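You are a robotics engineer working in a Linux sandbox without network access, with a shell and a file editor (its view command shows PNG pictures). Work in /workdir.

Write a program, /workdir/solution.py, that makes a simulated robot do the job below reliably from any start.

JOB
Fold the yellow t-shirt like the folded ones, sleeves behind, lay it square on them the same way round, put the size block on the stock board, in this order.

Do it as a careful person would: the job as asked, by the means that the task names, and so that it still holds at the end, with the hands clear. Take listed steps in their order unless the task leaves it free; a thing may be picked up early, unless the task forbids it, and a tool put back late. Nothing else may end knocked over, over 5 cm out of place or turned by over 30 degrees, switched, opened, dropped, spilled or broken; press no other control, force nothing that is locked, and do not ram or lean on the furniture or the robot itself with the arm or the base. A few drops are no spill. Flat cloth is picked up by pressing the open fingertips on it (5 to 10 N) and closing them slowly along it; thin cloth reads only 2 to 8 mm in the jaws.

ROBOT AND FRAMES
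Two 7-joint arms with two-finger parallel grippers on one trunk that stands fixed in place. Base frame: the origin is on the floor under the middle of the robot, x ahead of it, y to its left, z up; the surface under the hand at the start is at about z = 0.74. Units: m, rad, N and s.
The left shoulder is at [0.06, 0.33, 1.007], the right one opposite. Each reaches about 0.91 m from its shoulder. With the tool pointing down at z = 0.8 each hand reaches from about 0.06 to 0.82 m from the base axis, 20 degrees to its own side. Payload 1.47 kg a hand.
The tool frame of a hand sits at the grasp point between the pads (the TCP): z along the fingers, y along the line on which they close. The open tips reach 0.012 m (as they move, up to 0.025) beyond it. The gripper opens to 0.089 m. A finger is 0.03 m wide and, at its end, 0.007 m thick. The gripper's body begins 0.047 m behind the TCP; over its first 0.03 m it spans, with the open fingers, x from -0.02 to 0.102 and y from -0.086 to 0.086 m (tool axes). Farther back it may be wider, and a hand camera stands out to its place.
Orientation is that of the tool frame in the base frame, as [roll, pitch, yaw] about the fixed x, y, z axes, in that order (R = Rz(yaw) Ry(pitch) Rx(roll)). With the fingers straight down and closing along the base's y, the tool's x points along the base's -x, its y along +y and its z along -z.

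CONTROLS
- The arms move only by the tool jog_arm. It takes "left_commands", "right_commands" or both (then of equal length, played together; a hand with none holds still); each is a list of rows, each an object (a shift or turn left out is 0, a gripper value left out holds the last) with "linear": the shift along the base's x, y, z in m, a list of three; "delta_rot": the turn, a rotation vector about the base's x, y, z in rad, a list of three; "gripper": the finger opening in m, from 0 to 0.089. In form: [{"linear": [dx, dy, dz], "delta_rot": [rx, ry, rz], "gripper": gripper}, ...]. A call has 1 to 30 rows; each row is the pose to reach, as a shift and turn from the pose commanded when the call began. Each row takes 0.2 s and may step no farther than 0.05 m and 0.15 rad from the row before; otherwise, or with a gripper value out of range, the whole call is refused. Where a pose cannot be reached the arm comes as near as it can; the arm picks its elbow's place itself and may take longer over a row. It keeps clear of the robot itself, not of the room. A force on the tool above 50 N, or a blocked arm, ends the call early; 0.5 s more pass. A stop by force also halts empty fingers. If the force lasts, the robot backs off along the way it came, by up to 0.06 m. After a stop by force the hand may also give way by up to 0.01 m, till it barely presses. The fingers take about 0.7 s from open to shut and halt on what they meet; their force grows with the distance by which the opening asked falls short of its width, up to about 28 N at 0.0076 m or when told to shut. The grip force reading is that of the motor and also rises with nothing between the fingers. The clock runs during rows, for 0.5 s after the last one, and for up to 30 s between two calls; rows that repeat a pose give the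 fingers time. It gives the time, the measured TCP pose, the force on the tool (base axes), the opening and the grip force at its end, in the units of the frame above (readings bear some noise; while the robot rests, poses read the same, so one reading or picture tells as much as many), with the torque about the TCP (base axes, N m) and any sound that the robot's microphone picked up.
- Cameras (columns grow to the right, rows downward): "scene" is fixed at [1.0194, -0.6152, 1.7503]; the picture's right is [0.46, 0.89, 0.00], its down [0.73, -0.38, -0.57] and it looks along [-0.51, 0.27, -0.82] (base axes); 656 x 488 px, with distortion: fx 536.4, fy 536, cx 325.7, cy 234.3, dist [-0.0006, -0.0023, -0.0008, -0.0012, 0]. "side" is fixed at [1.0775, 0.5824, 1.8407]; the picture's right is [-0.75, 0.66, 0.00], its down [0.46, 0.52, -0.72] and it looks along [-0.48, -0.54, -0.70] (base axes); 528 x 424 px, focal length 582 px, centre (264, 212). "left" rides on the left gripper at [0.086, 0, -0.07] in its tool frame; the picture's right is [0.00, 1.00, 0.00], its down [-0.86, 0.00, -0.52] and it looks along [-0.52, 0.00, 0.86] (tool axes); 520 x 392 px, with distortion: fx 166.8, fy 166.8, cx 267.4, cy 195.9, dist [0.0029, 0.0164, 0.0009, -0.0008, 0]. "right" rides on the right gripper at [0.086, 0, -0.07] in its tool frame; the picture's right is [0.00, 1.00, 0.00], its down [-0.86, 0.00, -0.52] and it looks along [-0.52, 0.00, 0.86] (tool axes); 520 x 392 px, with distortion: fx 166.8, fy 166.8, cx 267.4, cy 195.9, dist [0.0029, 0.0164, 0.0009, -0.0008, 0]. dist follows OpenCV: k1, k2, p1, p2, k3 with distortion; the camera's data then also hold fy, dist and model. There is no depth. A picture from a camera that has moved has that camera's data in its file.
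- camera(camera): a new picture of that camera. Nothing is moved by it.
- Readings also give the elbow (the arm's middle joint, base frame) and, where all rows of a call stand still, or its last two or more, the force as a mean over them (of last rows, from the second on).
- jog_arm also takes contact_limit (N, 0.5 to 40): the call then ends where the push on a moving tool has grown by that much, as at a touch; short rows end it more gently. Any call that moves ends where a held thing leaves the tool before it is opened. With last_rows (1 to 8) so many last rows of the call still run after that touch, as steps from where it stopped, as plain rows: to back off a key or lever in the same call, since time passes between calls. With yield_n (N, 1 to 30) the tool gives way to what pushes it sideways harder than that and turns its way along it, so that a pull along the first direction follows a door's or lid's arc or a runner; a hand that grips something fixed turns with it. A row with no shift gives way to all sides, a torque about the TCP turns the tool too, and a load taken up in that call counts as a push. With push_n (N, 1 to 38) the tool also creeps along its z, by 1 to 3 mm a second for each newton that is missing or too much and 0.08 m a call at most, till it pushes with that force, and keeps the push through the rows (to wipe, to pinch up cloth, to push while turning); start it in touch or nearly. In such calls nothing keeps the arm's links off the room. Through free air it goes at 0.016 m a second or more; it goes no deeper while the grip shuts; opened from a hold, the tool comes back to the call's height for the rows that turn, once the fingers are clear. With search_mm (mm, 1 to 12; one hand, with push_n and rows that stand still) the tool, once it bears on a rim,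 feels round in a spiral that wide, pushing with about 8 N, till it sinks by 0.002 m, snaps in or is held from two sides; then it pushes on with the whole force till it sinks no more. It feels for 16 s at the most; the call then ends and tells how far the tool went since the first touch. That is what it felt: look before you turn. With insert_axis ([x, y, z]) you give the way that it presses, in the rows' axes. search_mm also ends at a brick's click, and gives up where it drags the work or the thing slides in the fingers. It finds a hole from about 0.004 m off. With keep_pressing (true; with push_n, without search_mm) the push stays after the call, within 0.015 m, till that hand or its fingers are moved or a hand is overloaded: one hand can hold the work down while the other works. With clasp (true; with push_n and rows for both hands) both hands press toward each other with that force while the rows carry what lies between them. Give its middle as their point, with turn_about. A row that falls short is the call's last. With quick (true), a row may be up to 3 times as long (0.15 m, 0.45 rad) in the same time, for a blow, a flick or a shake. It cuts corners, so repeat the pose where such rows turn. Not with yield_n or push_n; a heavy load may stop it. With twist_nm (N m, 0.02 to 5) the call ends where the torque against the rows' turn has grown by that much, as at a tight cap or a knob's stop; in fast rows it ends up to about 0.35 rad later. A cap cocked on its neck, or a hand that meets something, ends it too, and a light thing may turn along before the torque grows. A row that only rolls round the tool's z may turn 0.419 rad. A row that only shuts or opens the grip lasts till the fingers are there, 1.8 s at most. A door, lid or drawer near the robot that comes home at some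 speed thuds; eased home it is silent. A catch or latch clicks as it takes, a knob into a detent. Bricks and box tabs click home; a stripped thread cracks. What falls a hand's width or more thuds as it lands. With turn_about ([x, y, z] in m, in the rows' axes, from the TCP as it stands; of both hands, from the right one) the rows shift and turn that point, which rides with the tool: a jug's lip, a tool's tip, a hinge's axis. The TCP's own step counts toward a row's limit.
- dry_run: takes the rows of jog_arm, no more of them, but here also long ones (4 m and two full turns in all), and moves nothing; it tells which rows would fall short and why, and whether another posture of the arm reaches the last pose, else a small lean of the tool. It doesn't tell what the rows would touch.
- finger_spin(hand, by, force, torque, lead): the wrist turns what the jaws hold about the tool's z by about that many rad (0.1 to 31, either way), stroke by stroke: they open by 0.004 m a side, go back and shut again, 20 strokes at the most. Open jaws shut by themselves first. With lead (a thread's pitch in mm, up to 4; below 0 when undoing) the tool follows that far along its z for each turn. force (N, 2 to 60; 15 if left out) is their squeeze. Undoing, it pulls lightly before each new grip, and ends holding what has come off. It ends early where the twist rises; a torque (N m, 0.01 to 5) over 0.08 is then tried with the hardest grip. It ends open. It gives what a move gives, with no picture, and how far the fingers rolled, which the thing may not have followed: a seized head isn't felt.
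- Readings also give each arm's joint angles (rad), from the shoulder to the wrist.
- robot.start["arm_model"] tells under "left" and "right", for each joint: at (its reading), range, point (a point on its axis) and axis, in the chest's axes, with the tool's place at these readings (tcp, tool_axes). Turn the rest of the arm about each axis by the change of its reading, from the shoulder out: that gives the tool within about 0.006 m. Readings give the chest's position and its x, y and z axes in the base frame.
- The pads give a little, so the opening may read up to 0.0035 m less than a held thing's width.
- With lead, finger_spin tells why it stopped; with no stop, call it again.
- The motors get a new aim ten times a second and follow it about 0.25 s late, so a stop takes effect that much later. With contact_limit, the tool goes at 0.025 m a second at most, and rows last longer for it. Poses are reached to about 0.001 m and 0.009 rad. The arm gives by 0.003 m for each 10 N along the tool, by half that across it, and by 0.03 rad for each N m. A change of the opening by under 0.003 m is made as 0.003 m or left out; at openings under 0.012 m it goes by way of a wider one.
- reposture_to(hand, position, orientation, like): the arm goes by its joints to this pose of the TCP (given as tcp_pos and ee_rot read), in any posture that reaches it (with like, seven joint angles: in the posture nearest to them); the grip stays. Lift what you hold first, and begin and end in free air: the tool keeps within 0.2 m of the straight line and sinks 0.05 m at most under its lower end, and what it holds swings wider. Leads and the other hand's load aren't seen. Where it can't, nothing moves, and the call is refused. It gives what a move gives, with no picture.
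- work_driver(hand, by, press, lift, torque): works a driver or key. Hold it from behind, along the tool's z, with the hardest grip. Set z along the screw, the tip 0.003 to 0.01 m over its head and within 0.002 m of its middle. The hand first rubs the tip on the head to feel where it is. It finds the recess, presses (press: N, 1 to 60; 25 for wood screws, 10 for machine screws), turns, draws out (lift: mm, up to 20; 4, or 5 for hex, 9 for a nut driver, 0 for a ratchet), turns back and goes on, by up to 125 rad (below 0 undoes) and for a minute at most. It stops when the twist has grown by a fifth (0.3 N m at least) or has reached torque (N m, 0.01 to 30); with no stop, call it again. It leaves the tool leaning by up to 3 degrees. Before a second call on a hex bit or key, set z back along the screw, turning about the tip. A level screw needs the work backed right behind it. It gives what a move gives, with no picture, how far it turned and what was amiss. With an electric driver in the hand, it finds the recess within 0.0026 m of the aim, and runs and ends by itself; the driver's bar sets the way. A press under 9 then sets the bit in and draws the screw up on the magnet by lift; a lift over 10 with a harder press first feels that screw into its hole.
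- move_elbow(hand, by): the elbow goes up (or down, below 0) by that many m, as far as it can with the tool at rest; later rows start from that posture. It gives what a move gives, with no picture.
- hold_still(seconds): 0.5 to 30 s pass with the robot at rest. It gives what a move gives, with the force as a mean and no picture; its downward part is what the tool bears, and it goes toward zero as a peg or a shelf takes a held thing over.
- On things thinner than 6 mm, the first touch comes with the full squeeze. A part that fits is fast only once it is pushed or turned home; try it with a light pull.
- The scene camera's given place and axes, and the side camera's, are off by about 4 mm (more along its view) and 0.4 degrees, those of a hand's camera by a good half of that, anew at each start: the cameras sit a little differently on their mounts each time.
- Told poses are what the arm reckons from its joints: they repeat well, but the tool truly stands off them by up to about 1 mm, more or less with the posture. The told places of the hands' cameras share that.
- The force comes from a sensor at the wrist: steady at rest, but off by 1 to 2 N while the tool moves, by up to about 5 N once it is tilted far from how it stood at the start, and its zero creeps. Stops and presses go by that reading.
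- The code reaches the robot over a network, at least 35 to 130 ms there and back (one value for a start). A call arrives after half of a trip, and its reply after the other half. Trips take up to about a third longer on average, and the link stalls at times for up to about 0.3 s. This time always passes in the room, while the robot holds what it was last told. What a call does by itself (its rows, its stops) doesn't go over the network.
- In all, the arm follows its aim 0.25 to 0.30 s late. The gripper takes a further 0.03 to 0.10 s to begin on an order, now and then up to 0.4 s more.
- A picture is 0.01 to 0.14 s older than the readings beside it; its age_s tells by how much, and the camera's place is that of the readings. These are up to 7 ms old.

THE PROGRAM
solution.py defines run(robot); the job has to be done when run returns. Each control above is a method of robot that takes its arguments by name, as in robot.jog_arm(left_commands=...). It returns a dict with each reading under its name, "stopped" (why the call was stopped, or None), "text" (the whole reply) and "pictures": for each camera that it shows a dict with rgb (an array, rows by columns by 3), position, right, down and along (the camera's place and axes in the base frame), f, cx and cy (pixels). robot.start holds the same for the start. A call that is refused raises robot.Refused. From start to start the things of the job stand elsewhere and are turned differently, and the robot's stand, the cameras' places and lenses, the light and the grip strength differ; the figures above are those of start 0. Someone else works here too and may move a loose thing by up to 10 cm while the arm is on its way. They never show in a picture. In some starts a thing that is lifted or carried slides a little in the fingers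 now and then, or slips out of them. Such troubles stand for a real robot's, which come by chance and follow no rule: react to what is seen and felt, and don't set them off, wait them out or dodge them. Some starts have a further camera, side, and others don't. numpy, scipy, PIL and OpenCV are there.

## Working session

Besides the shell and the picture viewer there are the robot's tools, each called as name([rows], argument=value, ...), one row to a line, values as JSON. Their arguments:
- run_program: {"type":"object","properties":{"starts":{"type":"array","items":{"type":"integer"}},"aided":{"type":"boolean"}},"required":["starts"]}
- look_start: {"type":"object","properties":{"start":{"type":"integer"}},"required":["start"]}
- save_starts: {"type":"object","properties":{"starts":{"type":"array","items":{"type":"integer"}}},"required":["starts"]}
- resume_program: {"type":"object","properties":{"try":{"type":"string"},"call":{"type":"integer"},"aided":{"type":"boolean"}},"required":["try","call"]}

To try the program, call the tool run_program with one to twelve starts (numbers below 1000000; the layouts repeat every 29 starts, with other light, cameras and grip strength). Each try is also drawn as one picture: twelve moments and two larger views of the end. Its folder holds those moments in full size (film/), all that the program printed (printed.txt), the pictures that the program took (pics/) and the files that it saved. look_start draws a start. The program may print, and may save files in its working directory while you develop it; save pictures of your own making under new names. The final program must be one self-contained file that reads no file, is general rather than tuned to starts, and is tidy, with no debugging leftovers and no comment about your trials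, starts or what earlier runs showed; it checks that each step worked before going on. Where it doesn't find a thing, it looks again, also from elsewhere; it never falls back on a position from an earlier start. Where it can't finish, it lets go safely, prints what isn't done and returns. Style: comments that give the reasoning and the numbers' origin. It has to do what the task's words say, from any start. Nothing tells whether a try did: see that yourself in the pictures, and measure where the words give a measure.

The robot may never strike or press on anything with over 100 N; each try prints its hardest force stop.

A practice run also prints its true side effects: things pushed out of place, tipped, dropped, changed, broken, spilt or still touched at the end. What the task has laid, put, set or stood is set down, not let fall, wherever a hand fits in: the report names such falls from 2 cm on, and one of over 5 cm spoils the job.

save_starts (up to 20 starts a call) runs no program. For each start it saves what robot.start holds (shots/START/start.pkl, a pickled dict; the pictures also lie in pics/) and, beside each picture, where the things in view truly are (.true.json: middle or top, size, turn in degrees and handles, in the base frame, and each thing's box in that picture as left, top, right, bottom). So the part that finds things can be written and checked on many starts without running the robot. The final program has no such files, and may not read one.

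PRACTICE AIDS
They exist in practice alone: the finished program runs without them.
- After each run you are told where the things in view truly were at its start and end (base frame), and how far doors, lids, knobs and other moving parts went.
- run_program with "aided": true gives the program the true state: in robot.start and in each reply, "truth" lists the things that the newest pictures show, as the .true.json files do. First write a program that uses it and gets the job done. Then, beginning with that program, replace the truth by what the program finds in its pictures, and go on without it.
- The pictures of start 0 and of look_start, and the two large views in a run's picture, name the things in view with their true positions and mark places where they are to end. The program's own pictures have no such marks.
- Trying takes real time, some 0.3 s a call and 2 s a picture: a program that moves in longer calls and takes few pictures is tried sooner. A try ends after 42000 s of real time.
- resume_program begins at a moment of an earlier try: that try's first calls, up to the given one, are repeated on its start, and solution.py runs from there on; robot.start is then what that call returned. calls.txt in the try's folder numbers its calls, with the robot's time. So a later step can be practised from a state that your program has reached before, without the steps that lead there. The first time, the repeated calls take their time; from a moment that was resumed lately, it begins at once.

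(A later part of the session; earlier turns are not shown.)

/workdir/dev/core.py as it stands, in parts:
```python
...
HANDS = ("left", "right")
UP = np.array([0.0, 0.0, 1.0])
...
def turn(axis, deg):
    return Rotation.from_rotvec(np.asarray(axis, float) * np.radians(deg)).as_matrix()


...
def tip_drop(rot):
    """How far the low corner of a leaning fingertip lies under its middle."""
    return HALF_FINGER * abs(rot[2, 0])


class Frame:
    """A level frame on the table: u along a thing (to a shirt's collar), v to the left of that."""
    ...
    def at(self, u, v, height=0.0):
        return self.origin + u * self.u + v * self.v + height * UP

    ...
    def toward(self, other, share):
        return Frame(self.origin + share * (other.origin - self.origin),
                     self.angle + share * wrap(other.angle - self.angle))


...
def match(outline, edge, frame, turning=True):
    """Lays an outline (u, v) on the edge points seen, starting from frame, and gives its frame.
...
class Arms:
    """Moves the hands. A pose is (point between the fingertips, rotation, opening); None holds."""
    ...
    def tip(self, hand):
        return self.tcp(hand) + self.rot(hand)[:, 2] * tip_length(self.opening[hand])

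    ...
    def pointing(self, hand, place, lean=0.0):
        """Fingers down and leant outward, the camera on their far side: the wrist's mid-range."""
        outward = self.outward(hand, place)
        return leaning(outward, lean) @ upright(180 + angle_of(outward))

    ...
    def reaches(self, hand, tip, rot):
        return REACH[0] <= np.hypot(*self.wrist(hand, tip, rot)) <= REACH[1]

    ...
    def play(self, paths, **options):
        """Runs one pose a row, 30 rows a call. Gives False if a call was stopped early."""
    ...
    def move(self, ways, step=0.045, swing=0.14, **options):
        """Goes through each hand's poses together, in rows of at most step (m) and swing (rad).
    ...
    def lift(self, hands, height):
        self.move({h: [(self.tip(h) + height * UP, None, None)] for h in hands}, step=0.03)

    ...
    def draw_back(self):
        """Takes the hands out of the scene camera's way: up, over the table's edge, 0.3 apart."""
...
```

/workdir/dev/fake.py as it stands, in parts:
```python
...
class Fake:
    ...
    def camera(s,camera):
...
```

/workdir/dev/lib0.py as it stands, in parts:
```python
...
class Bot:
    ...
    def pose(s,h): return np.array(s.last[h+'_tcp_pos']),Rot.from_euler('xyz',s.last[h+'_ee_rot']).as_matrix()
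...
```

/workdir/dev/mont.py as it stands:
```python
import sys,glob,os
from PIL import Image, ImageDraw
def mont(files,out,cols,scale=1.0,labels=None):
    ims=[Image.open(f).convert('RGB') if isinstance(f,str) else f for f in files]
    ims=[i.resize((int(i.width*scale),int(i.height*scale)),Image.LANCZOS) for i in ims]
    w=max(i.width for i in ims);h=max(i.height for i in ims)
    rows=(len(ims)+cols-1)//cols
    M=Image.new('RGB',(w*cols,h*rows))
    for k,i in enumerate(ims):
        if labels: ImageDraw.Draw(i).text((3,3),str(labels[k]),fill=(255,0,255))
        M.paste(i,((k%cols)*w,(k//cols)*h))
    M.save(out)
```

View /workdir/dev/m2.png

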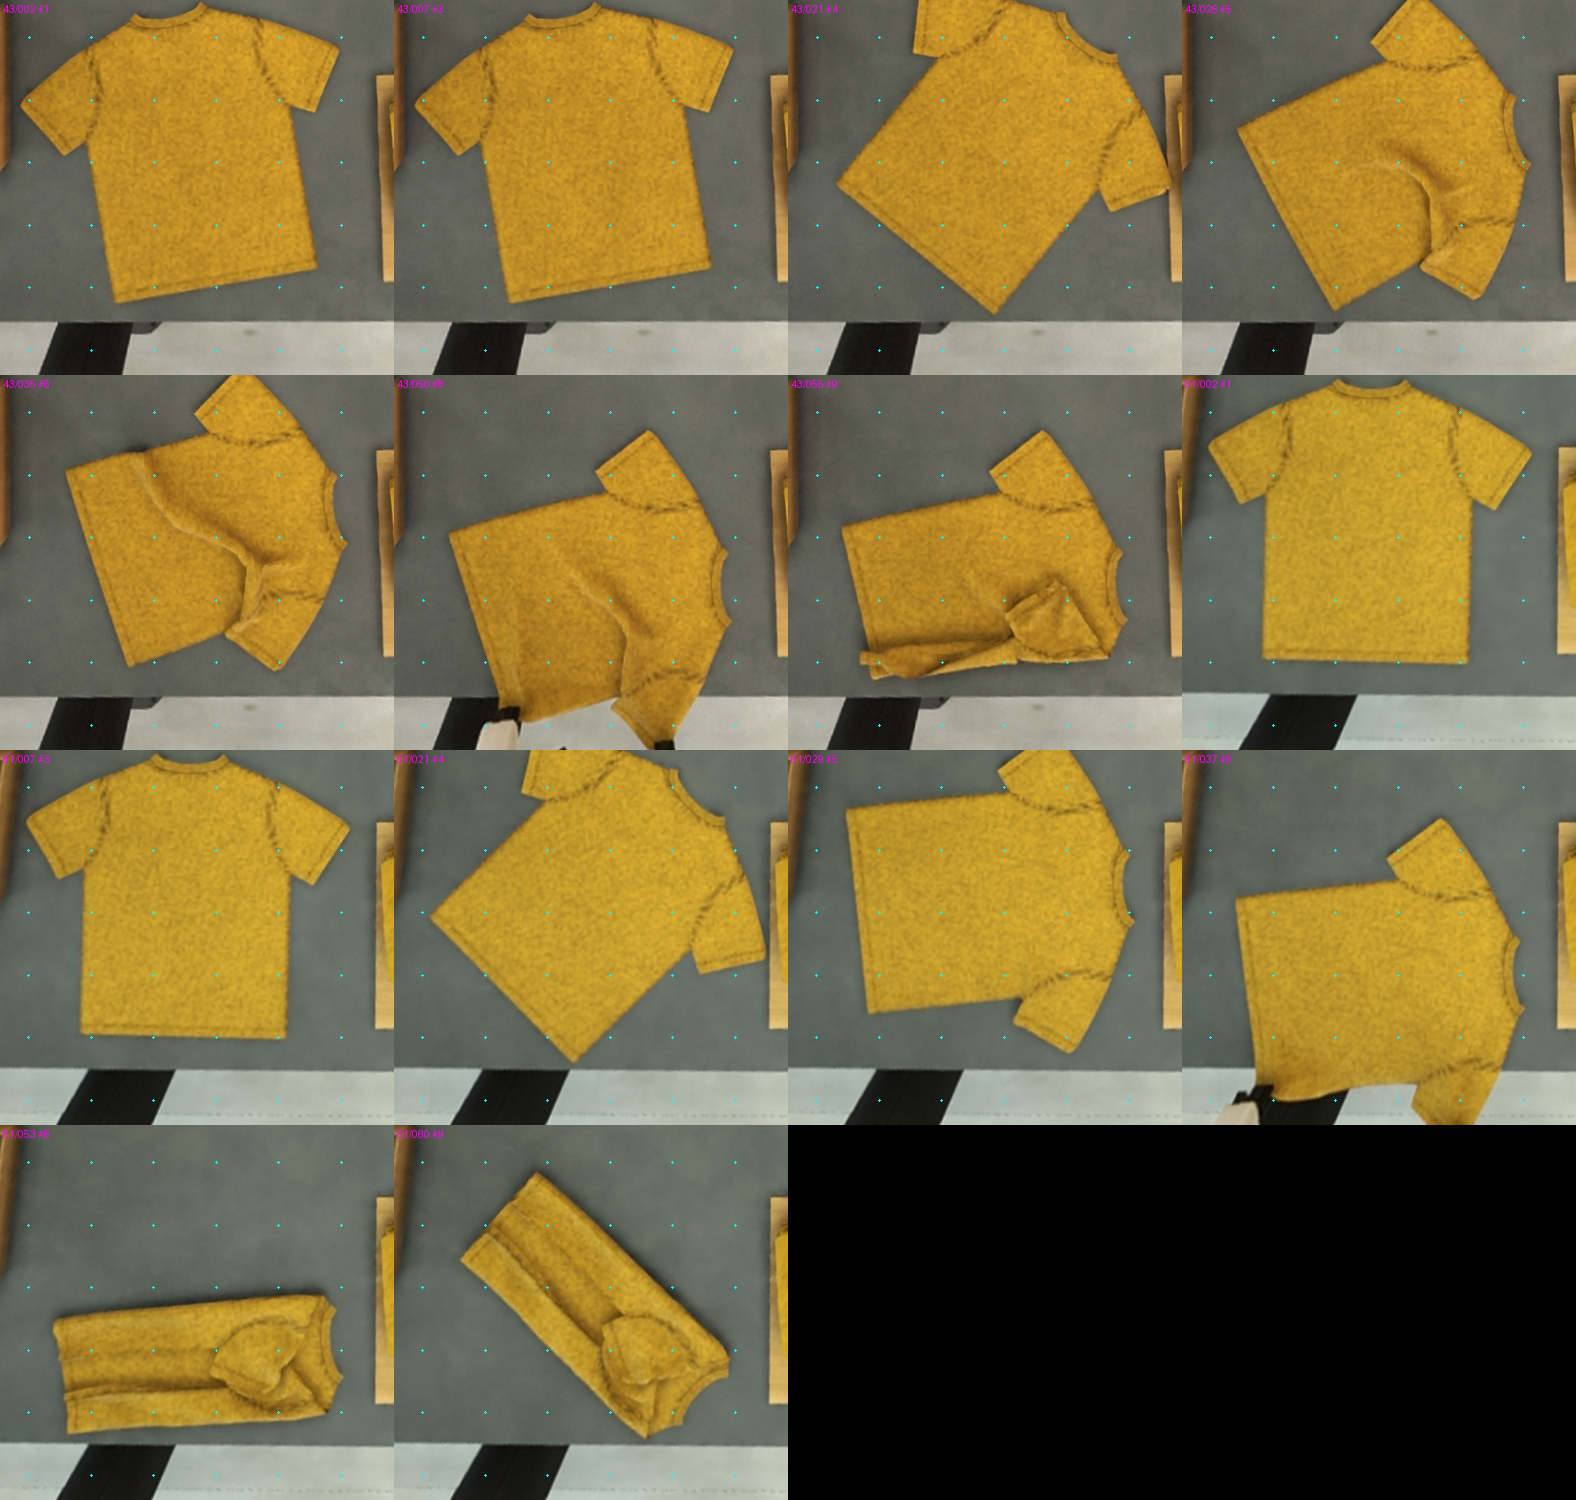

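```bash
cd /workdir; cat > dev/slides.py <<'E'
"""slides.py RUN start...: for each sliding stroke the hands' height before, after the stroke and after the lift (mm)"""
import sys,re,numpy as np
for st in sys.argv[2:]:
    d=f'/workdir/runs/{sys.argv[1]}_start{st}'
    J={}
    for l in open(d+'/joints.txt'):
        m=re.match(r'(\d+) l (\[.*?\]) y(-?\d+) (\[.*?\]) r (\[.*?\]) y(-?\d+) (\[.*?\])',l); J[int(m.group(1))]=[np.array(eval(g)) for g in m.groups()[1:]]
    out=[]
    for l in open(d+'/log.txt'):
        if '] stroke' in l or '] strip spot' in l:
            n=int(l[1:].split()[0]); ks=[k for k in sorted(J) if k>n]
            k=next(k for k in ks if J[k][0][2]<0.765 and J[k][3][2]<0.765)
            a,b=J[k],J[k+1]
            out.append('%s L%+3d(d%.2f) R%+3d'%('o' if 'stroke' in l else 's',round((b[0][2]-a[0][2])*1000),np.hypot(b[0][0]-0.06,b[0][1]-0.33),round((b[3][2]-a[3][2])*1000)))
    print(st,' | '.join(out))
E
python3 dev/slides.py 013 39 84 70 78 61 44 37 50 33 43 53 56; python3 dev/slides.py 012 67 39 71 84 52 70 61 30 65 64 51 78;  sed -n '/^1[3-9] /p;/^2[0-9] /p' runs/013_start43/joints.txt | cut -c1-170
```

```text
39 o L -2(d0.79) R -1 | o L +0(d0.79) R -3 | s L +0(d0.78) R -3 | s L -4(d0.82) R -3
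84 o L -1(d0.80) R -2 | o L -2(d0.77) R +0 | s L+14(d0.81) R -3 | s L +9(d0.82) R -3 | s L +7(d0.82) R -3 | s L +0(d0.82) R -5
70 o L -6(d0.75) R -2 | o L +0(d0.72) R +0 | s L -3(d0.79) R -4 | s L -3(d0.83) R -3
78 o L -3(d0.77) R -4 | o L -2(d0.74) R -4 | s L -2(d0.80) R -5 | s L -3(d0.83) R -4
61 o L -2(d0.74) R +0 | o L -3(d0.80) R -3 | s L -4(d0.75) R -3 | s L -2(d0.80) R -3
44 o L -2(d0.79) R -3 | o L -2(d0.80) R -3 | s L -2(d0.79) R -4 | s L -2(d0.82) R -4
37 o L -3(d0.73) R -2 | o L -1(d0.80) R -1 | s L -2(d0.75) R -2 | s L -1(d0.80) R -2
50 o L -6(d0.73) R -2 | o L -3(d0.70) R -3 | s L +2(d0.76) R -2 | s L +2(d0.82) R -4
33 o L -1(d0.72) R -1 | o L -1(d0.69) R -1 | s L -4(d0.75) R -3 | s L -5(d0.79) R -4
43 o L +0(d0.73) R +0 | o L +1(d0.80) R -1 | o L +3(d0.80) R -2 | o L +3(d0.80) R -4 | s L -2(d0.75) R -4 | s L +1(d0.80) R -3
53 o L -1(d0.74) R -1 | o L -1(d0.80) R -1 | s L -3(d0.75) R -3 | s L -3(d0.80) R -3
56 o L +0(d0.75) R -2 | o L +1(d0.72) R -1 | s L -2(d0.79) R -2 | s L -4(d0.82) R -3
67 o L -6(d0.73) R -1 | o L -1(d0.70) R +0 | s L -3(d0.77) R -3
39 o L +0(d0.79) R +0 | o L +0(d0.79) R -2 | s L -2(d0.77) R -4
71 o L -2(d0.72) R -2 | o L -2(d0.69) R -2 | s L -6(d0.77) R -3
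84 o L -6(d0.80) R -2 | o L -1(d0.77) R -1 | s L -2(d0.81) R -3
52 o L -2(d0.72) R -3 | o L -2(d0.70) R -2 | o L +0(d0.69) R +0 | s L -4(d0.76) R -2
70 o L -4(d0.75) R -1 | o L +0(d0.72) R +0 | s L -2(d0.75) R -3
61 o L -2(d0.74) R +0 | o L -1(d0.80) R -1 | o L +2(d0.80) R -2 | s L -3(d0.76) R -3
30 o L -5(d0.73) R -3 | o L -1(d0.69) R -2 | s L -3(d0.72) R -4
65 o L +0(d0.75) R +0 | o L -4(d0.79) R -1 | s L -3(d0.76) R -3
64 o L -3(d0.74) R -5 | o L +1(d0.80) R -1 | s L -2(d0.72) R -4
51 o L -3(d0.74) R -1 | o L -1(d0.79) R -1 | s L -3(d0.77) R -3
78 o L -3(d0.77) R -4 | o L -5(d0.74) R -5 | s L -2(d0.77) R -5
13 l [0.498,-0.173,0.789] y160 [0.9, 0.8, 0.0, 1.3, -0.0, 1.0, 0.6] r [0.753,-0.349,0.789] y197 [-0.3, 1.0, 0.4, 1.0, -0.4, 1.2, -0.2]
14 l [0.496,-0.171,0.743] y160 [0.9, 0.9, 0.0, 1.4, -0.0, 0.9, 0.6] r [0.75,-0.351,0.743] y197 [-0.3, 1.1, 0.4, 1.0, -0.4, 1.1, -0.2]
15 l [0.615,-0.141,0.743] y110 [0.6, 1.2, 0.2, 0.7, -0.2, 1.2, -0.5] r [0.642,-0.449,0.743] y148 [-0.4, 0.7, 0.3, 1.7, -0.2, 0.8, 0.5]
16 l [0.615,-0.14,0.771] y110 [0.6, 1.1, 0.2, 0.8, -0.2, 1.2, -0.5] r [0.641,-0.449,0.77] y148 [-0.4, 0.6, 0.3, 1.7, -0.2, 0.8, 0.5]
17 l [0.36,-0.141,0.92] y110 [0.7, 0.3, 0.3, 1.7, -0.1, 1.1, -0.1] r [0.36,-0.449,0.92] y148 [-0.6, -0.5, 0.2, 2.6, 0.1, 1.1, 0.1]
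19 l [0.565,-0.157,0.79] y165 [0.9, 0.7, -0.1, 1.6, -0.3, 0.5, 0.8] r [0.648,-0.451,0.785] y193 [-0.5, 0.6, 0.3, 1.7, -0.2, 0.9, -0.3]
20 l [0.564,-0.156,0.75] y165 [0.9, 0.8, -0.1, 1.5, -0.3, 0.5, 0.8] r [0.647,-0.449,0.744] y193 [-0.4, 0.7, 0.3, 1.7, -0.3, 0.8, -0.3]
21 l [0.694,-0.154,0.751] y115 [0.4, 1.3, 0.4, 0.7, -0.3, 0.8, -0.5] r [0.522,-0.406,0.743] y142 [-0.3, 0.3, 0.1, 2.3, -0.1, 0.5, 0.6]
22 l [0.694,-0.155,0.781] y115 [0.4, 1.2, 0.4, 0.8, -0.3, 0.9, -0.5] r [0.52,-0.406,0.769] y142 [-0.3, 0.3, 0.2, 2.3, -0.1, 0.6, 0.6]
23 l [0.362,-0.13,0.921] y114 [0.6, 0.3, 0.5, 1.7, -0.2, 1.1, -0.0] r [0.36,-0.43,0.92] y142 [-0.4, -0.5, 0.1, 2.6, 0.0, 1.1, 0.3]
25 l [0.617,-0.134,0.79] y149 [0.6, 0.8, 0.2, 1.4, -0.3, 0.6, 0.4] r [0.515,-0.421,0.784] y177 [-0.3, 0.2, 0.1, 2.3, -0.0, 0.6, -0.1]
26 l [0.617,-0.132,0.748] y149 [0.6, 0.9, 0.2, 1.4, -0.4, 0.5, 0.4] r [0.514,-0.421,0.745] y177 [-0.3, 0.3, 0.1, 2.3, -0.0, 0.5, -0.1]
27 l [0.693,-0.155,0.751] y133 [0.5, 1.3, 0.3, 0.7, -0.3, 0.9, -0.1] r [0.521,-0.405,0.743] y162 [-0.2, 0.3, 0.0, 2.3, -0.0, 0.5, 0.2]
28 l [0.695,-0.154,0.781] y133 [0.5, 1.2, 0.3, 0.8, -0.3, 0.8, -0.1] r [0.52,-0.404,0.77] y161 [-0.2, 0.3, 0.0, 2.3, -0.0, 0.6, 0.2]
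29 l [0.36,-0.129,0.921] y133 [0.6, 0.3, 0.4, 1.8, -0.1, 1.1, 0.3] r [0.361,-0.429,0.919] y162 [-0.3, -0.5, -0.1, 2.6, -0.0, 1.1, 0.0]
```

```bash
cd /workdir; cat > dev/exp14.py <<'E'

def run(robot):
    arms = Arms(robot)
    def st(tag):
        print(tag, *["%s %s F%s" % (h[0], np.round(arms.tip(h), 4).tolist(), np.round(arms.reply[h + "_wrist_force"], 1).tolist()) + " Fz %.1f lean %.0f" % (-np.array(arms.reply[h + "_wrist_force"]) @ arms.rot(h)[:, 2], np.degrees(np.arccos(-arms.rot(h)[2, 2]))) for h in HANDS])
    now, goal = Frame((0.483, -0.384), 270.3), Frame((0.565, -0.395), 225)
    spots = {"left": (-0.13, -0.045), "right": (0.164, 0.06)}; thick, opening = 0.007, 0.03
    frames = [now.toward(goal, s) for s in np.linspace(0, 1, 12)]
    middle, paths = now.toward(goal, 0.5), {}
    for hand, spot in spots.items():
        for lean in range(36):
            rot = arms.pointing(hand, middle.at(*spot), lean)
            paths[hand] = [(f.at(*spot, thick + tip_drop(rot)), turn(UP, f.angle - middle.angle) @ rot, opening) for f in frames]
            if all(arms.reaches(hand, *pose[:2]) for pose in paths[hand]): break
        print(hand, lean, [arms.reaches(hand, *pose[:2]) for pose in paths[hand]])
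    st("start")
    air = {h: [(t + 0.03 * UP, r, o) for t, r, o in p] for h, p in paths.items()}
    arms.move({h: p[:1] for h, p in air.items()}); st("air0")
    for a, b in ((1, 4), (4, 8), (8, 12)):
        arms.play({h: p[a:b] for h, p in air.items()}); st("air%d" % b)
    arms.play({h: p[::-1] for h, p in air.items()}); st("back")
    arms.move({h: [(p[0][0] + 0.001 * UP, *p[0][1:])] for h, p in paths.items()}, step=0.025); st("down")
    arms.play({h: p[:1] * 3 for h, p in paths.items()}, push_n=4); st("pushed"); print(arms.reply["text"][:1500])
    for a, b in ((1, 4), (4, 8), (8, 12)):
        off = {h: (arms.tip(h) - p[a - 1][0]) for h, p in paths.items()}
        arms.play({h: [(t + off[h], r, o) for t, r, o in p[a:b]] for h, p in paths.items()}, push_n=4); st("push%d" % b); print("   want", np.round(paths["left"][b - 1][0], 4), arms.reply["text"][:400].replace("\n", " / "))
    arms.lift(HANDS, 0.05); st("up")
E
cat dev/core.py dev/exp14.py | grep -v '#DEV$' > solution.py; python3 -c "import solution"; python3 dev/sv.py 013 scene 8,9,10,11 84
```

```text
(no output)
```

resume_program(try="013_start84", call=46)

```text
start 84: the program ran to its end; ended at 95 s after 11 calls; force stops 0; side effects: none; picture: runs/014_start84/film.png
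truly, at the start (base frame, m): yellow t-shirt middle [0.619, -0.355, 0.742], its own corners (two of the hem, then the upper outer ends) [[0.838, -0.172, 0.742], [0.863, -0.504, 0.742], [0.524, -0.616, 0.743], [0.485, -0.112, 0.742]], the middle of its top edge [0.417, -0.371, 0.742], 100% lying open; size block middle [0.509, 0.042, 0.751], turned -86.0 degrees; stock board top [0.58, -0.765, 0.745], turned -90.0 degrees; stock board middle [0.58, -0.765, 0.742], turned -90.0 degrees; folded yellow t-shirt middle [0.616, -0.763, 0.776], turned -89.0 degrees; folded yellow t-shirt middle [0.623, -0.768, 0.755], turned -91.0 degrees; plywood shirt bin middle [0.73, 0.015, 0.765], turned -100.0 degrees
truly, at the end (base frame, m): yellow t-shirt middle [0.491, -0.409, 0.747], its own corners (two of the hem, then the upper outer ends) [[0.514, -0.186, 0.758], [0.566, -0.199, 0.756], [0.434, -0.513, 0.756], [0.51, -0.512, 0.76]], the middle of its top edge [0.433, -0.568, 0.745], 51% lying open; size block middle [0.509, 0.042, 0.751], turned -86.0 degrees; stock board top [0.58, -0.765, 0.745], turned -90.0 degrees; stock board middle [0.58, -0.765, 0.742], turned -90.0 degrees; folded yellow t-shirt middle [0.616, -0.763, 0.776], turned -89.0 degrees; folded yellow t-shirt middle [0.623, -0.768, 0.755], turned -91.0 degrees; plywood shirt bin middle [0.73, 0.015, 0.765], turned -100.0 degrees
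.613]
left_elbow: [0.1071, 0.085, 1.169]
right_tcp_pos: [0.5437, -0.5477, 0.7699]
right_ee_rot: [3.14, 0.002, -0.078]
right_wrist_force: [-0.4, 0.1, 3.5]
right_mean force: [-0.17, -0.01, 2.98]
right_wrist_torque: [0.04, -0.01, 0.01]
right_width: 0.0295
right_grasp_force: 0.1
right_joint angles: [-0.555, 0.496, 0.138, 1.993, -0.11, 0.661, -0.267]
right_elbow: [0.2211, -0.421, 1.24]
left joints allow a turn about the tool's z of: [4.363, -3.142]
right joints allow a turn about the tool's z of: [4.014, -3.316]
chest position: [-0.0, 0.0003, 1.007]
chest axes: [[1.0, 0.0, 0.0001], [0.0, 1.0, -0.0001], [-0.0001, 0.0001, 1.0]]
push4 l [0.4852, -0.2508, 0.7578] F[-0.4, -0.2, 1.4] Fz 1.3 lean 30 r [0.5307, -0.5597, 0.745] F[1.1, 1.2, 4.5] Fz 4.5 lean 0
   want [ 0.4885 -0.2505  0.7545] clock: 90.5 / left_tcp_pos: [0.476, -0.243, 0.7791] / left_ee_rot: [-3.138, -0.517, -0.71] / left_wrist_force: [-0.4, -0.2, 1.4] / left_wrist_torque: [0.06, 0.06, 0.01] / left_width: 0.0295 / left_grasp_force: 0.1 / left_joint angles: [1.18, 0.817, -0.253, 1.656, 0.07, 0.194, 0.276] / left_elbow: [0.1671, 0.1049, 1.17] / right_tcp_pos: [0.5305, -0.5597, 0.7695] / right_ee_rot: [-3.138, -0.007, -0.295] / right_wrist_for
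push8 l [0.5534, -0.2525, 0.7635] F[-0.9, 0.5, 1.8] Fz 2.0 lean 30 r [0.5103, -0.5641, 0.745] F[1.3, 0.3, 4.3] Fz 4.3 lean 0
   want [ 0.5577 -0.2553  0.7545] clock: 92.0 / left_tcp_pos: [0.5467, -0.2422, 0.7847] / left_ee_rot: [-3.14, -0.525, -1.0] / left_wrist_force: [-0.9, 0.5, 1.8] / left_wrist_torque: [0.04, -0.01, 0.01] / left_width: 0.0295 / left_grasp_force: 0.1 / left_joint angles: [0.778, 0.915, 0.103, 1.435, 0.021, 0.278, -0.199] / left_elbow: [0.2439, 0.141, 1.144] / right_tcp_pos: [0.5104, -0.5641, 0.7695] / right_ee_rot: [3.14, 0.002, -0.579] / right_wrist_forc
push12 l [0.6207, -0.2657, 0.7682] F[-0.9, 0.5, 1.3] Fz 1.5 lean 30 r [0.4924, -0.5539, 0.745] F[0.8, -0.3, 4.1] Fz 4.1 lean 0
   want [ 0.6251 -0.2713  0.7545] clock: 93.5 / left_tcp_pos: [0.6173, -0.254, 0.7894] / left_ee_rot: [3.138, -0.522, -1.281] / left_wrist_force: [-0.9, 0.5, 1.3] / left_wrist_torque: [0.02, -0.08, 0.04] / left_width: 0.0299 / left_grasp_force: 0.0 / left_joint angles: [0.613, 1.223, 0.323, 0.85, -0.01, 0.649, -0.616] / left_elbow: [0.2901, 0.1481, 1.06] / right_tcp_pos: [0.4925, -0.5539, 0.7695] / right_ee_rot: [3.138, 0.002, -0.88] / right_wrist_forc
up l [0.6202, -0.2651, 0.818] F[-1.0, 0.3, 1.7] Fz 1.8 lean 30 r [0.491, -0.5532, 0.7939] F[0.1, -0.1, 0.5] Fz 0.5 lean 0
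```

View /workdir/dev/m2.png

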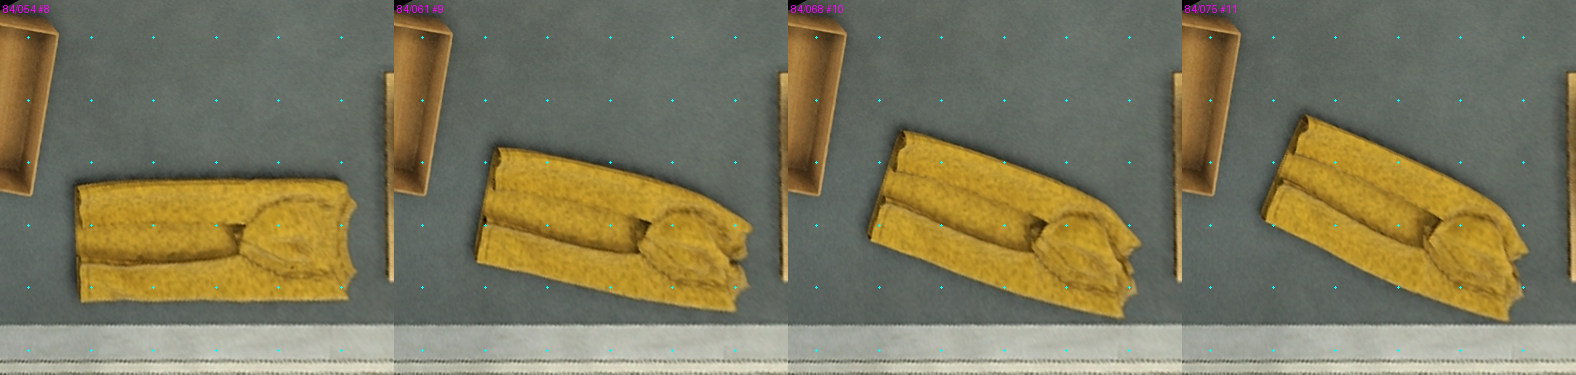

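```bash
cd /workdir; grep -v "^right_\|^left_\|^chest\|joints allow" runs/014_start84/printed.txt | cut -c1-200; grep "^left_\|stop\|push" runs/014_start84/printed.txt | head -14 | cut -c1-160
```

```text
left 30 [np.True_, np.True_, np.True_, np.True_, np.True_, np.True_, np.True_, np.True_, np.True_, np.True_, np.True_, np.True_]
right 0 [np.True_, np.True_, np.True_, np.True_, np.True_, np.True_, np.True_, np.True_, np.True_, np.True_, np.True_, np.True_]
start l [0.4369, -0.2549, 0.7942] F[-0.1, 0.1, 1.5] Fz 1.4 lean 30 r [0.5444, -0.5475, 0.7883] F[-0.1, -0.2, 0.5] Fz 0.5 lean 0
air0 l [0.4375, -0.2547, 0.7854] F[0.3, 0.3, 1.4] Fz 1.1 lean 30 r [0.5437, -0.5475, 0.7773] F[0.2, -0.2, 0.6] Fz 0.6 lean 0
air4 l [0.4878, -0.2503, 0.7838] F[-0.5, 0.3, 1.7] Fz 1.8 lean 30 r [0.53, -0.5602, 0.7758] F[0.0, -0.1, 0.5] Fz 0.5 lean 0
air8 l [0.5575, -0.2553, 0.7846] F[0.0, 0.6, 1.7] Fz 1.7 lean 30 r [0.5095, -0.5642, 0.7778] F[0.1, 0.0, 0.4] Fz 0.4 lean 0
air12 l [0.6258, -0.2718, 0.7851] F[-0.9, 0.4, 1.3] Fz 1.4 lean 30 r [0.4917, -0.5527, 0.7769] F[0.1, 0.0, 0.4] Fz 0.4 lean 0
back l [0.4376, -0.2535, 0.7835] F[0.0, 0.5, 1.2] Fz 1.2 lean 30 r [0.544, -0.5477, 0.7772] F[0.0, 0.0, 0.5] Fz 0.5 lean 0
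down l [0.4373, -0.254, 0.755] F[-0.3, 0.6, 1.6] Fz 1.7 lean 30 r [0.5441, -0.548, 0.7479] F[0.0, -0.1, 0.8] Fz 0.8 lean 0
pushed l [0.4382, -0.2545, 0.7532] F[-0.4, 0.6, 1.7] Fz 1.8 lean 30 r [0.5436, -0.5477, 0.7454] F[-0.4, 0.1, 3.5] Fz 3.5 lean 0
clock: 89.2
push4 l [0.4852, -0.2508, 0.7578] F[-0.4, -0.2, 1.4] Fz 1.3 lean 30 r [0.5307, -0.5597, 0.745] F[1.1, 1.2, 4.5] Fz 4.5 lean 0
   want [ 0.4885 -0.2505  0.7545] clock: 90.5 / left_tcp_pos: [0.476, -0.243, 0.7791] / left_ee_rot: [-3.138, -0.517, -0.71] / left_wrist_force: [-0.4, -0.2, 1.4] / left_wrist_torque: [0.06, 0.06, 0.0
push8 l [0.5534, -0.2525, 0.7635] F[-0.9, 0.5, 1.8] Fz 2.0 lean 30 r [0.5103, -0.5641, 0.745] F[1.3, 0.3, 4.3] Fz 4.3 lean 0
   want [ 0.5577 -0.2553  0.7545] clock: 92.0 / left_tcp_pos: [0.5467, -0.2422, 0.7847] / left_ee_rot: [-3.14, -0.525, -1.0] / left_wrist_force: [-0.9, 0.5, 1.8] / left_wrist_torque: [0.04, -0.01, 0.0
push12 l [0.6207, -0.2657, 0.7682] F[-0.9, 0.5, 1.3] Fz 1.5 lean 30 r [0.4924, -0.5539, 0.745] F[0.8, -0.3, 4.1] Fz 4.1 lean 0
   want [ 0.6251 -0.2713  0.7545] clock: 93.5 / left_tcp_pos: [0.6173, -0.254, 0.7894] / left_ee_rot: [3.138, -0.522, -1.281] / left_wrist_force: [-0.9, 0.5, 1.3] / left_wrist_torque: [0.02, -0.08, 0.
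up l [0.6202, -0.2651, 0.818] F[-1.0, 0.3, 1.7] Fz 1.8 lean 30 r [0.491, -0.5532, 0.7939] F[0.1, -0.1, 0.5] Fz 0.5 lean 0
pushed l [0.4382, -0.2545, 0.7532] F[-0.4, 0.6, 1.7] Fz 1.8 lean 30 r [0.5436, -0.5477, 0.7454] F[-0.4, 0.1, 3.5] Fz 3.5 lean 0
left_tcp_pos: [0.4274, -0.2486, 0.7744]
left_ee_rot: [3.136, -0.525, -0.492]
left_wrist_force: [-0.4, 0.6, 1.7]
left_mean force: [-0.3, 0.59, 1.5]
left_wrist_torque: [-0.03, 0.08, -0.04]
left_width: 0.0299
left_grasp_force: 0.0
left_joint angles: [1.48, 0.836, -0.49, 1.721, 0.112, 0.232, 0.613]
left_elbow: [0.1071, 0.085, 1.169]
push4 l [0.4852, -0.2508, 0.7578] F[-0.4, -0.2, 1.4] Fz 1.3 lean 30 r [0.5307, -0.5597, 0.745] F[1.1, 1.2, 4.5] Fz 4.5 lean 0
push8 l [0.5534, -0.2525, 0.7635] F[-0.9, 0.5, 1.8] Fz 2.0 lean 30 r [0.5103, -0.5641, 0.745] F[1.3, 0.3, 4.3] Fz 4.3 lean 0
push12 l [0.6207, -0.2657, 0.7682] F[-0.9, 0.5, 1.3] Fz 1.5 lean 30 r [0.4924, -0.5539, 0.745] F[0.8, -0.3, 4.1] Fz 4.1 lean 0
```

```bash
cd /workdir; cat > dev/exp14.py <<'E'

def run(robot):
    arms = Arms(robot)
    def st(tag, want=None):
        print(tag, *["%s dz%+.1f F%s" % (h[0], (arms.tip(h)[2] - want[h][0][2]) * 1000, np.round(arms.reply[h + "_wrist_force"], 1).tolist()) for h in HANDS])
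    def plan(now, goal, spots, n):
        frames = [now.toward(goal, s) for s in np.linspace(0, 1, n)]
        middle, paths = now.toward(goal, 0.5), {}
        for hand, spot in spots.items():
            for lean in range(36):
                rot = arms.pointing(hand, middle.at(*spot), lean)
                paths[hand] = [(f.at(*spot, 0.007 + tip_drop(rot)), turn(UP, f.angle - middle.angle) @ rot, 0.03) for f in frames]
                if all(arms.reaches(hand, *pose[:2]) for pose in paths[hand]): break
        return paths
    at = lambda P, k: {h: p[k] for h, p in P.items()}
    A, B = Frame((0.483, -0.384), 270.3), Frame((0.565, -0.395), 225)
    spots = {"left": (-0.13, -0.045), "right": (0.164, 0.06)}
    def stroke(P, first, rest):
        arms.move({h: [(p[0][0] + 0.001 * UP, *p[0][1:])] for h, p in P.items()}, step=0.025); st("down", at(P, 0))
        arms.play({h: p[:1] * 5 for h, p in P.items()}, **first); st("pushed", at(P, 0))
        for a, b in ((1, 4), (4, 8), (8, 12)):
            off = {h: (arms.tip(h) - p[a - 1][0]) for h, p in P.items()}
            arms.play({h: [(t + off[h], r, o) for t, r, o in p[a:b]] for h, p in P.items()}, **rest); st("  row%d" % b, at(P, b - 1))
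    P = plan(A, B, spots, 12)
    try:
        print("vertical"); o = dict(push_n=5, insert_axis=[0, 0, -1]); stroke(P, o, o)
    except robot.Refused as e:
        print("refused", e); print("position"); stroke(P, dict(push_n=7), {})
        P = plan(B, A, spots, 12); arms.lift(HANDS, 0.02); print("back, push 8"); stroke(P, dict(push_n=8), dict(push_n=8))
        P = plan(A, B, spots, 12); arms.lift(HANDS, 0.02); print("out, push 8"); stroke(P, dict(push_n=8), dict(push_n=8))
    else:
        P = plan(B, A, spots, 12); arms.lift(HANDS, 0.02); print("back, position"); stroke(P, dict(push_n=7), {})
        P = plan(A, B, spots, 12); arms.lift(HANDS, 0.02); print("out, position"); stroke(P, dict(push_n=7), {})
    arms.lift(HANDS, 0.05); arms.draw_back(); robot.camera(camera="scene")
E
cat dev/core.py dev/exp14.py | grep -v '#DEV$' > solution.py; python3 -c "import solution"
```

```text
(no output)
```

resume_program(try="013_start84", call=46)

```text
start 84: the program ran to its end; ended at 104 s after 20 calls; force stops 0; side effects: none; picture: runs/015_start84/film.png
truly, at the start (base frame, m): yellow t-shirt middle [0.619, -0.355, 0.742], its own corners (two of the hem, then the upper outer ends) [[0.838, -0.172, 0.742], [0.863, -0.504, 0.742], [0.524, -0.616, 0.743], [0.485, -0.112, 0.742]], the middle of its top edge [0.417, -0.371, 0.742], 100% lying open; size block middle [0.509, 0.042, 0.751], turned -86.0 degrees; stock board top [0.58, -0.765, 0.745], turned -90.0 degrees; stock board middle [0.58, -0.765, 0.742], turned -90.0 degrees; folded yellow t-shirt middle [0.616, -0.763, 0.776], turned -89.0 degrees; folded yellow t-shirt middle [0.623, -0.768, 0.755], turned -91.0 degrees; plywood shirt bin middle [0.73, 0.015, 0.765],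 turned -100.0 degrees
truly, at the end (base frame, m): yellow t-shirt middle [0.559, -0.409, 0.747], its own corners (two of the hem, then the upper outer ends) [[0.698, -0.225, 0.757], [0.736, -0.265, 0.756], [0.452, -0.467, 0.755], [0.514, -0.506, 0.756]], the middle of its top edge [0.416, -0.55, 0.742], 55% lying open; size block middle [0.509, 0.042, 0.751], turned -86.0 degrees; stock board top [0.58, -0.765, 0.745], turned -90.0 degrees; stock board middle [0.58, -0.765, 0.742], turned -90.0 degrees; folded yellow t-shirt middle [0.616, -0.763, 0.776], turned -89.0 degrees; folded yellow t-shirt middle [0.623, -0.768, 0.755], turned -91.0 degrees
vertical
down l dz+1.5 F[0.1, 0.6, 1.1] r dz+1.5 F[0.2, 0.1, 0.6]
pushed l dz-3.2 F[0.0, 0.9, 4.4] r dz-2.1 F[-1.3, -0.1, 5.5]
  row4 l dz-3.2 F[-0.7, 0.7, 4.7] r dz-2.3 F[1.1, 0.9, 4.5]
  row8 l dz-3.4 F[-1.8, 1.0, 5.8] r dz-2.1 F[1.3, -0.3, 5.3]
  row12 l dz-3.4 F[-2.1, 0.4, 5.0] r dz-2.0 F[1.4, -0.6, 4.6]
back, position
down l dz+1.7 F[-0.8, 0.5, 1.5] r dz+1.2 F[-0.1, -0.1, 0.6]
pushed l dz-3.6 F[-1.3, 1.3, 4.9] r dz-2.3 F[-0.7, 0.9, 7.1]
  row4 l dz-3.7 F[-0.4, -0.2, 4.4] r dz-2.3 F[-0.9, 0.7, 6.5]
  row8 l dz-3.4 F[0.6, -0.4, 4.4] r dz-2.4 F[-1.6, -0.2, 6.9]
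  row12 l dz-3.4 F[0.4, 0.0, 3.4] r dz-2.7 F[-1.1, -1.1, 6.6]
out, position
down l dz+1.0 F[0.1, 0.5, 1.2] r dz+2.3 F[-0.1, -0.1, 0.4]
pushed l dz-3.5 F[-0.3, 1.0, 4.0] r dz-2.3 F[-1.4, 0.7, 7.0]
  row4 l dz-3.7 F[-0.3, 1.1, 3.8] r dz-2.2 F[1.2, 1.4, 6.3]
  row8 l dz-4.0 F[-1.0, 1.0, 4.5] r dz-2.4 F[1.7, 0.0, 6.2]
  row12 l dz-3.9 F[-2.0, 0.8, 5.0] r dz-2.1 F[1.6, -0.9, 6.0]
```

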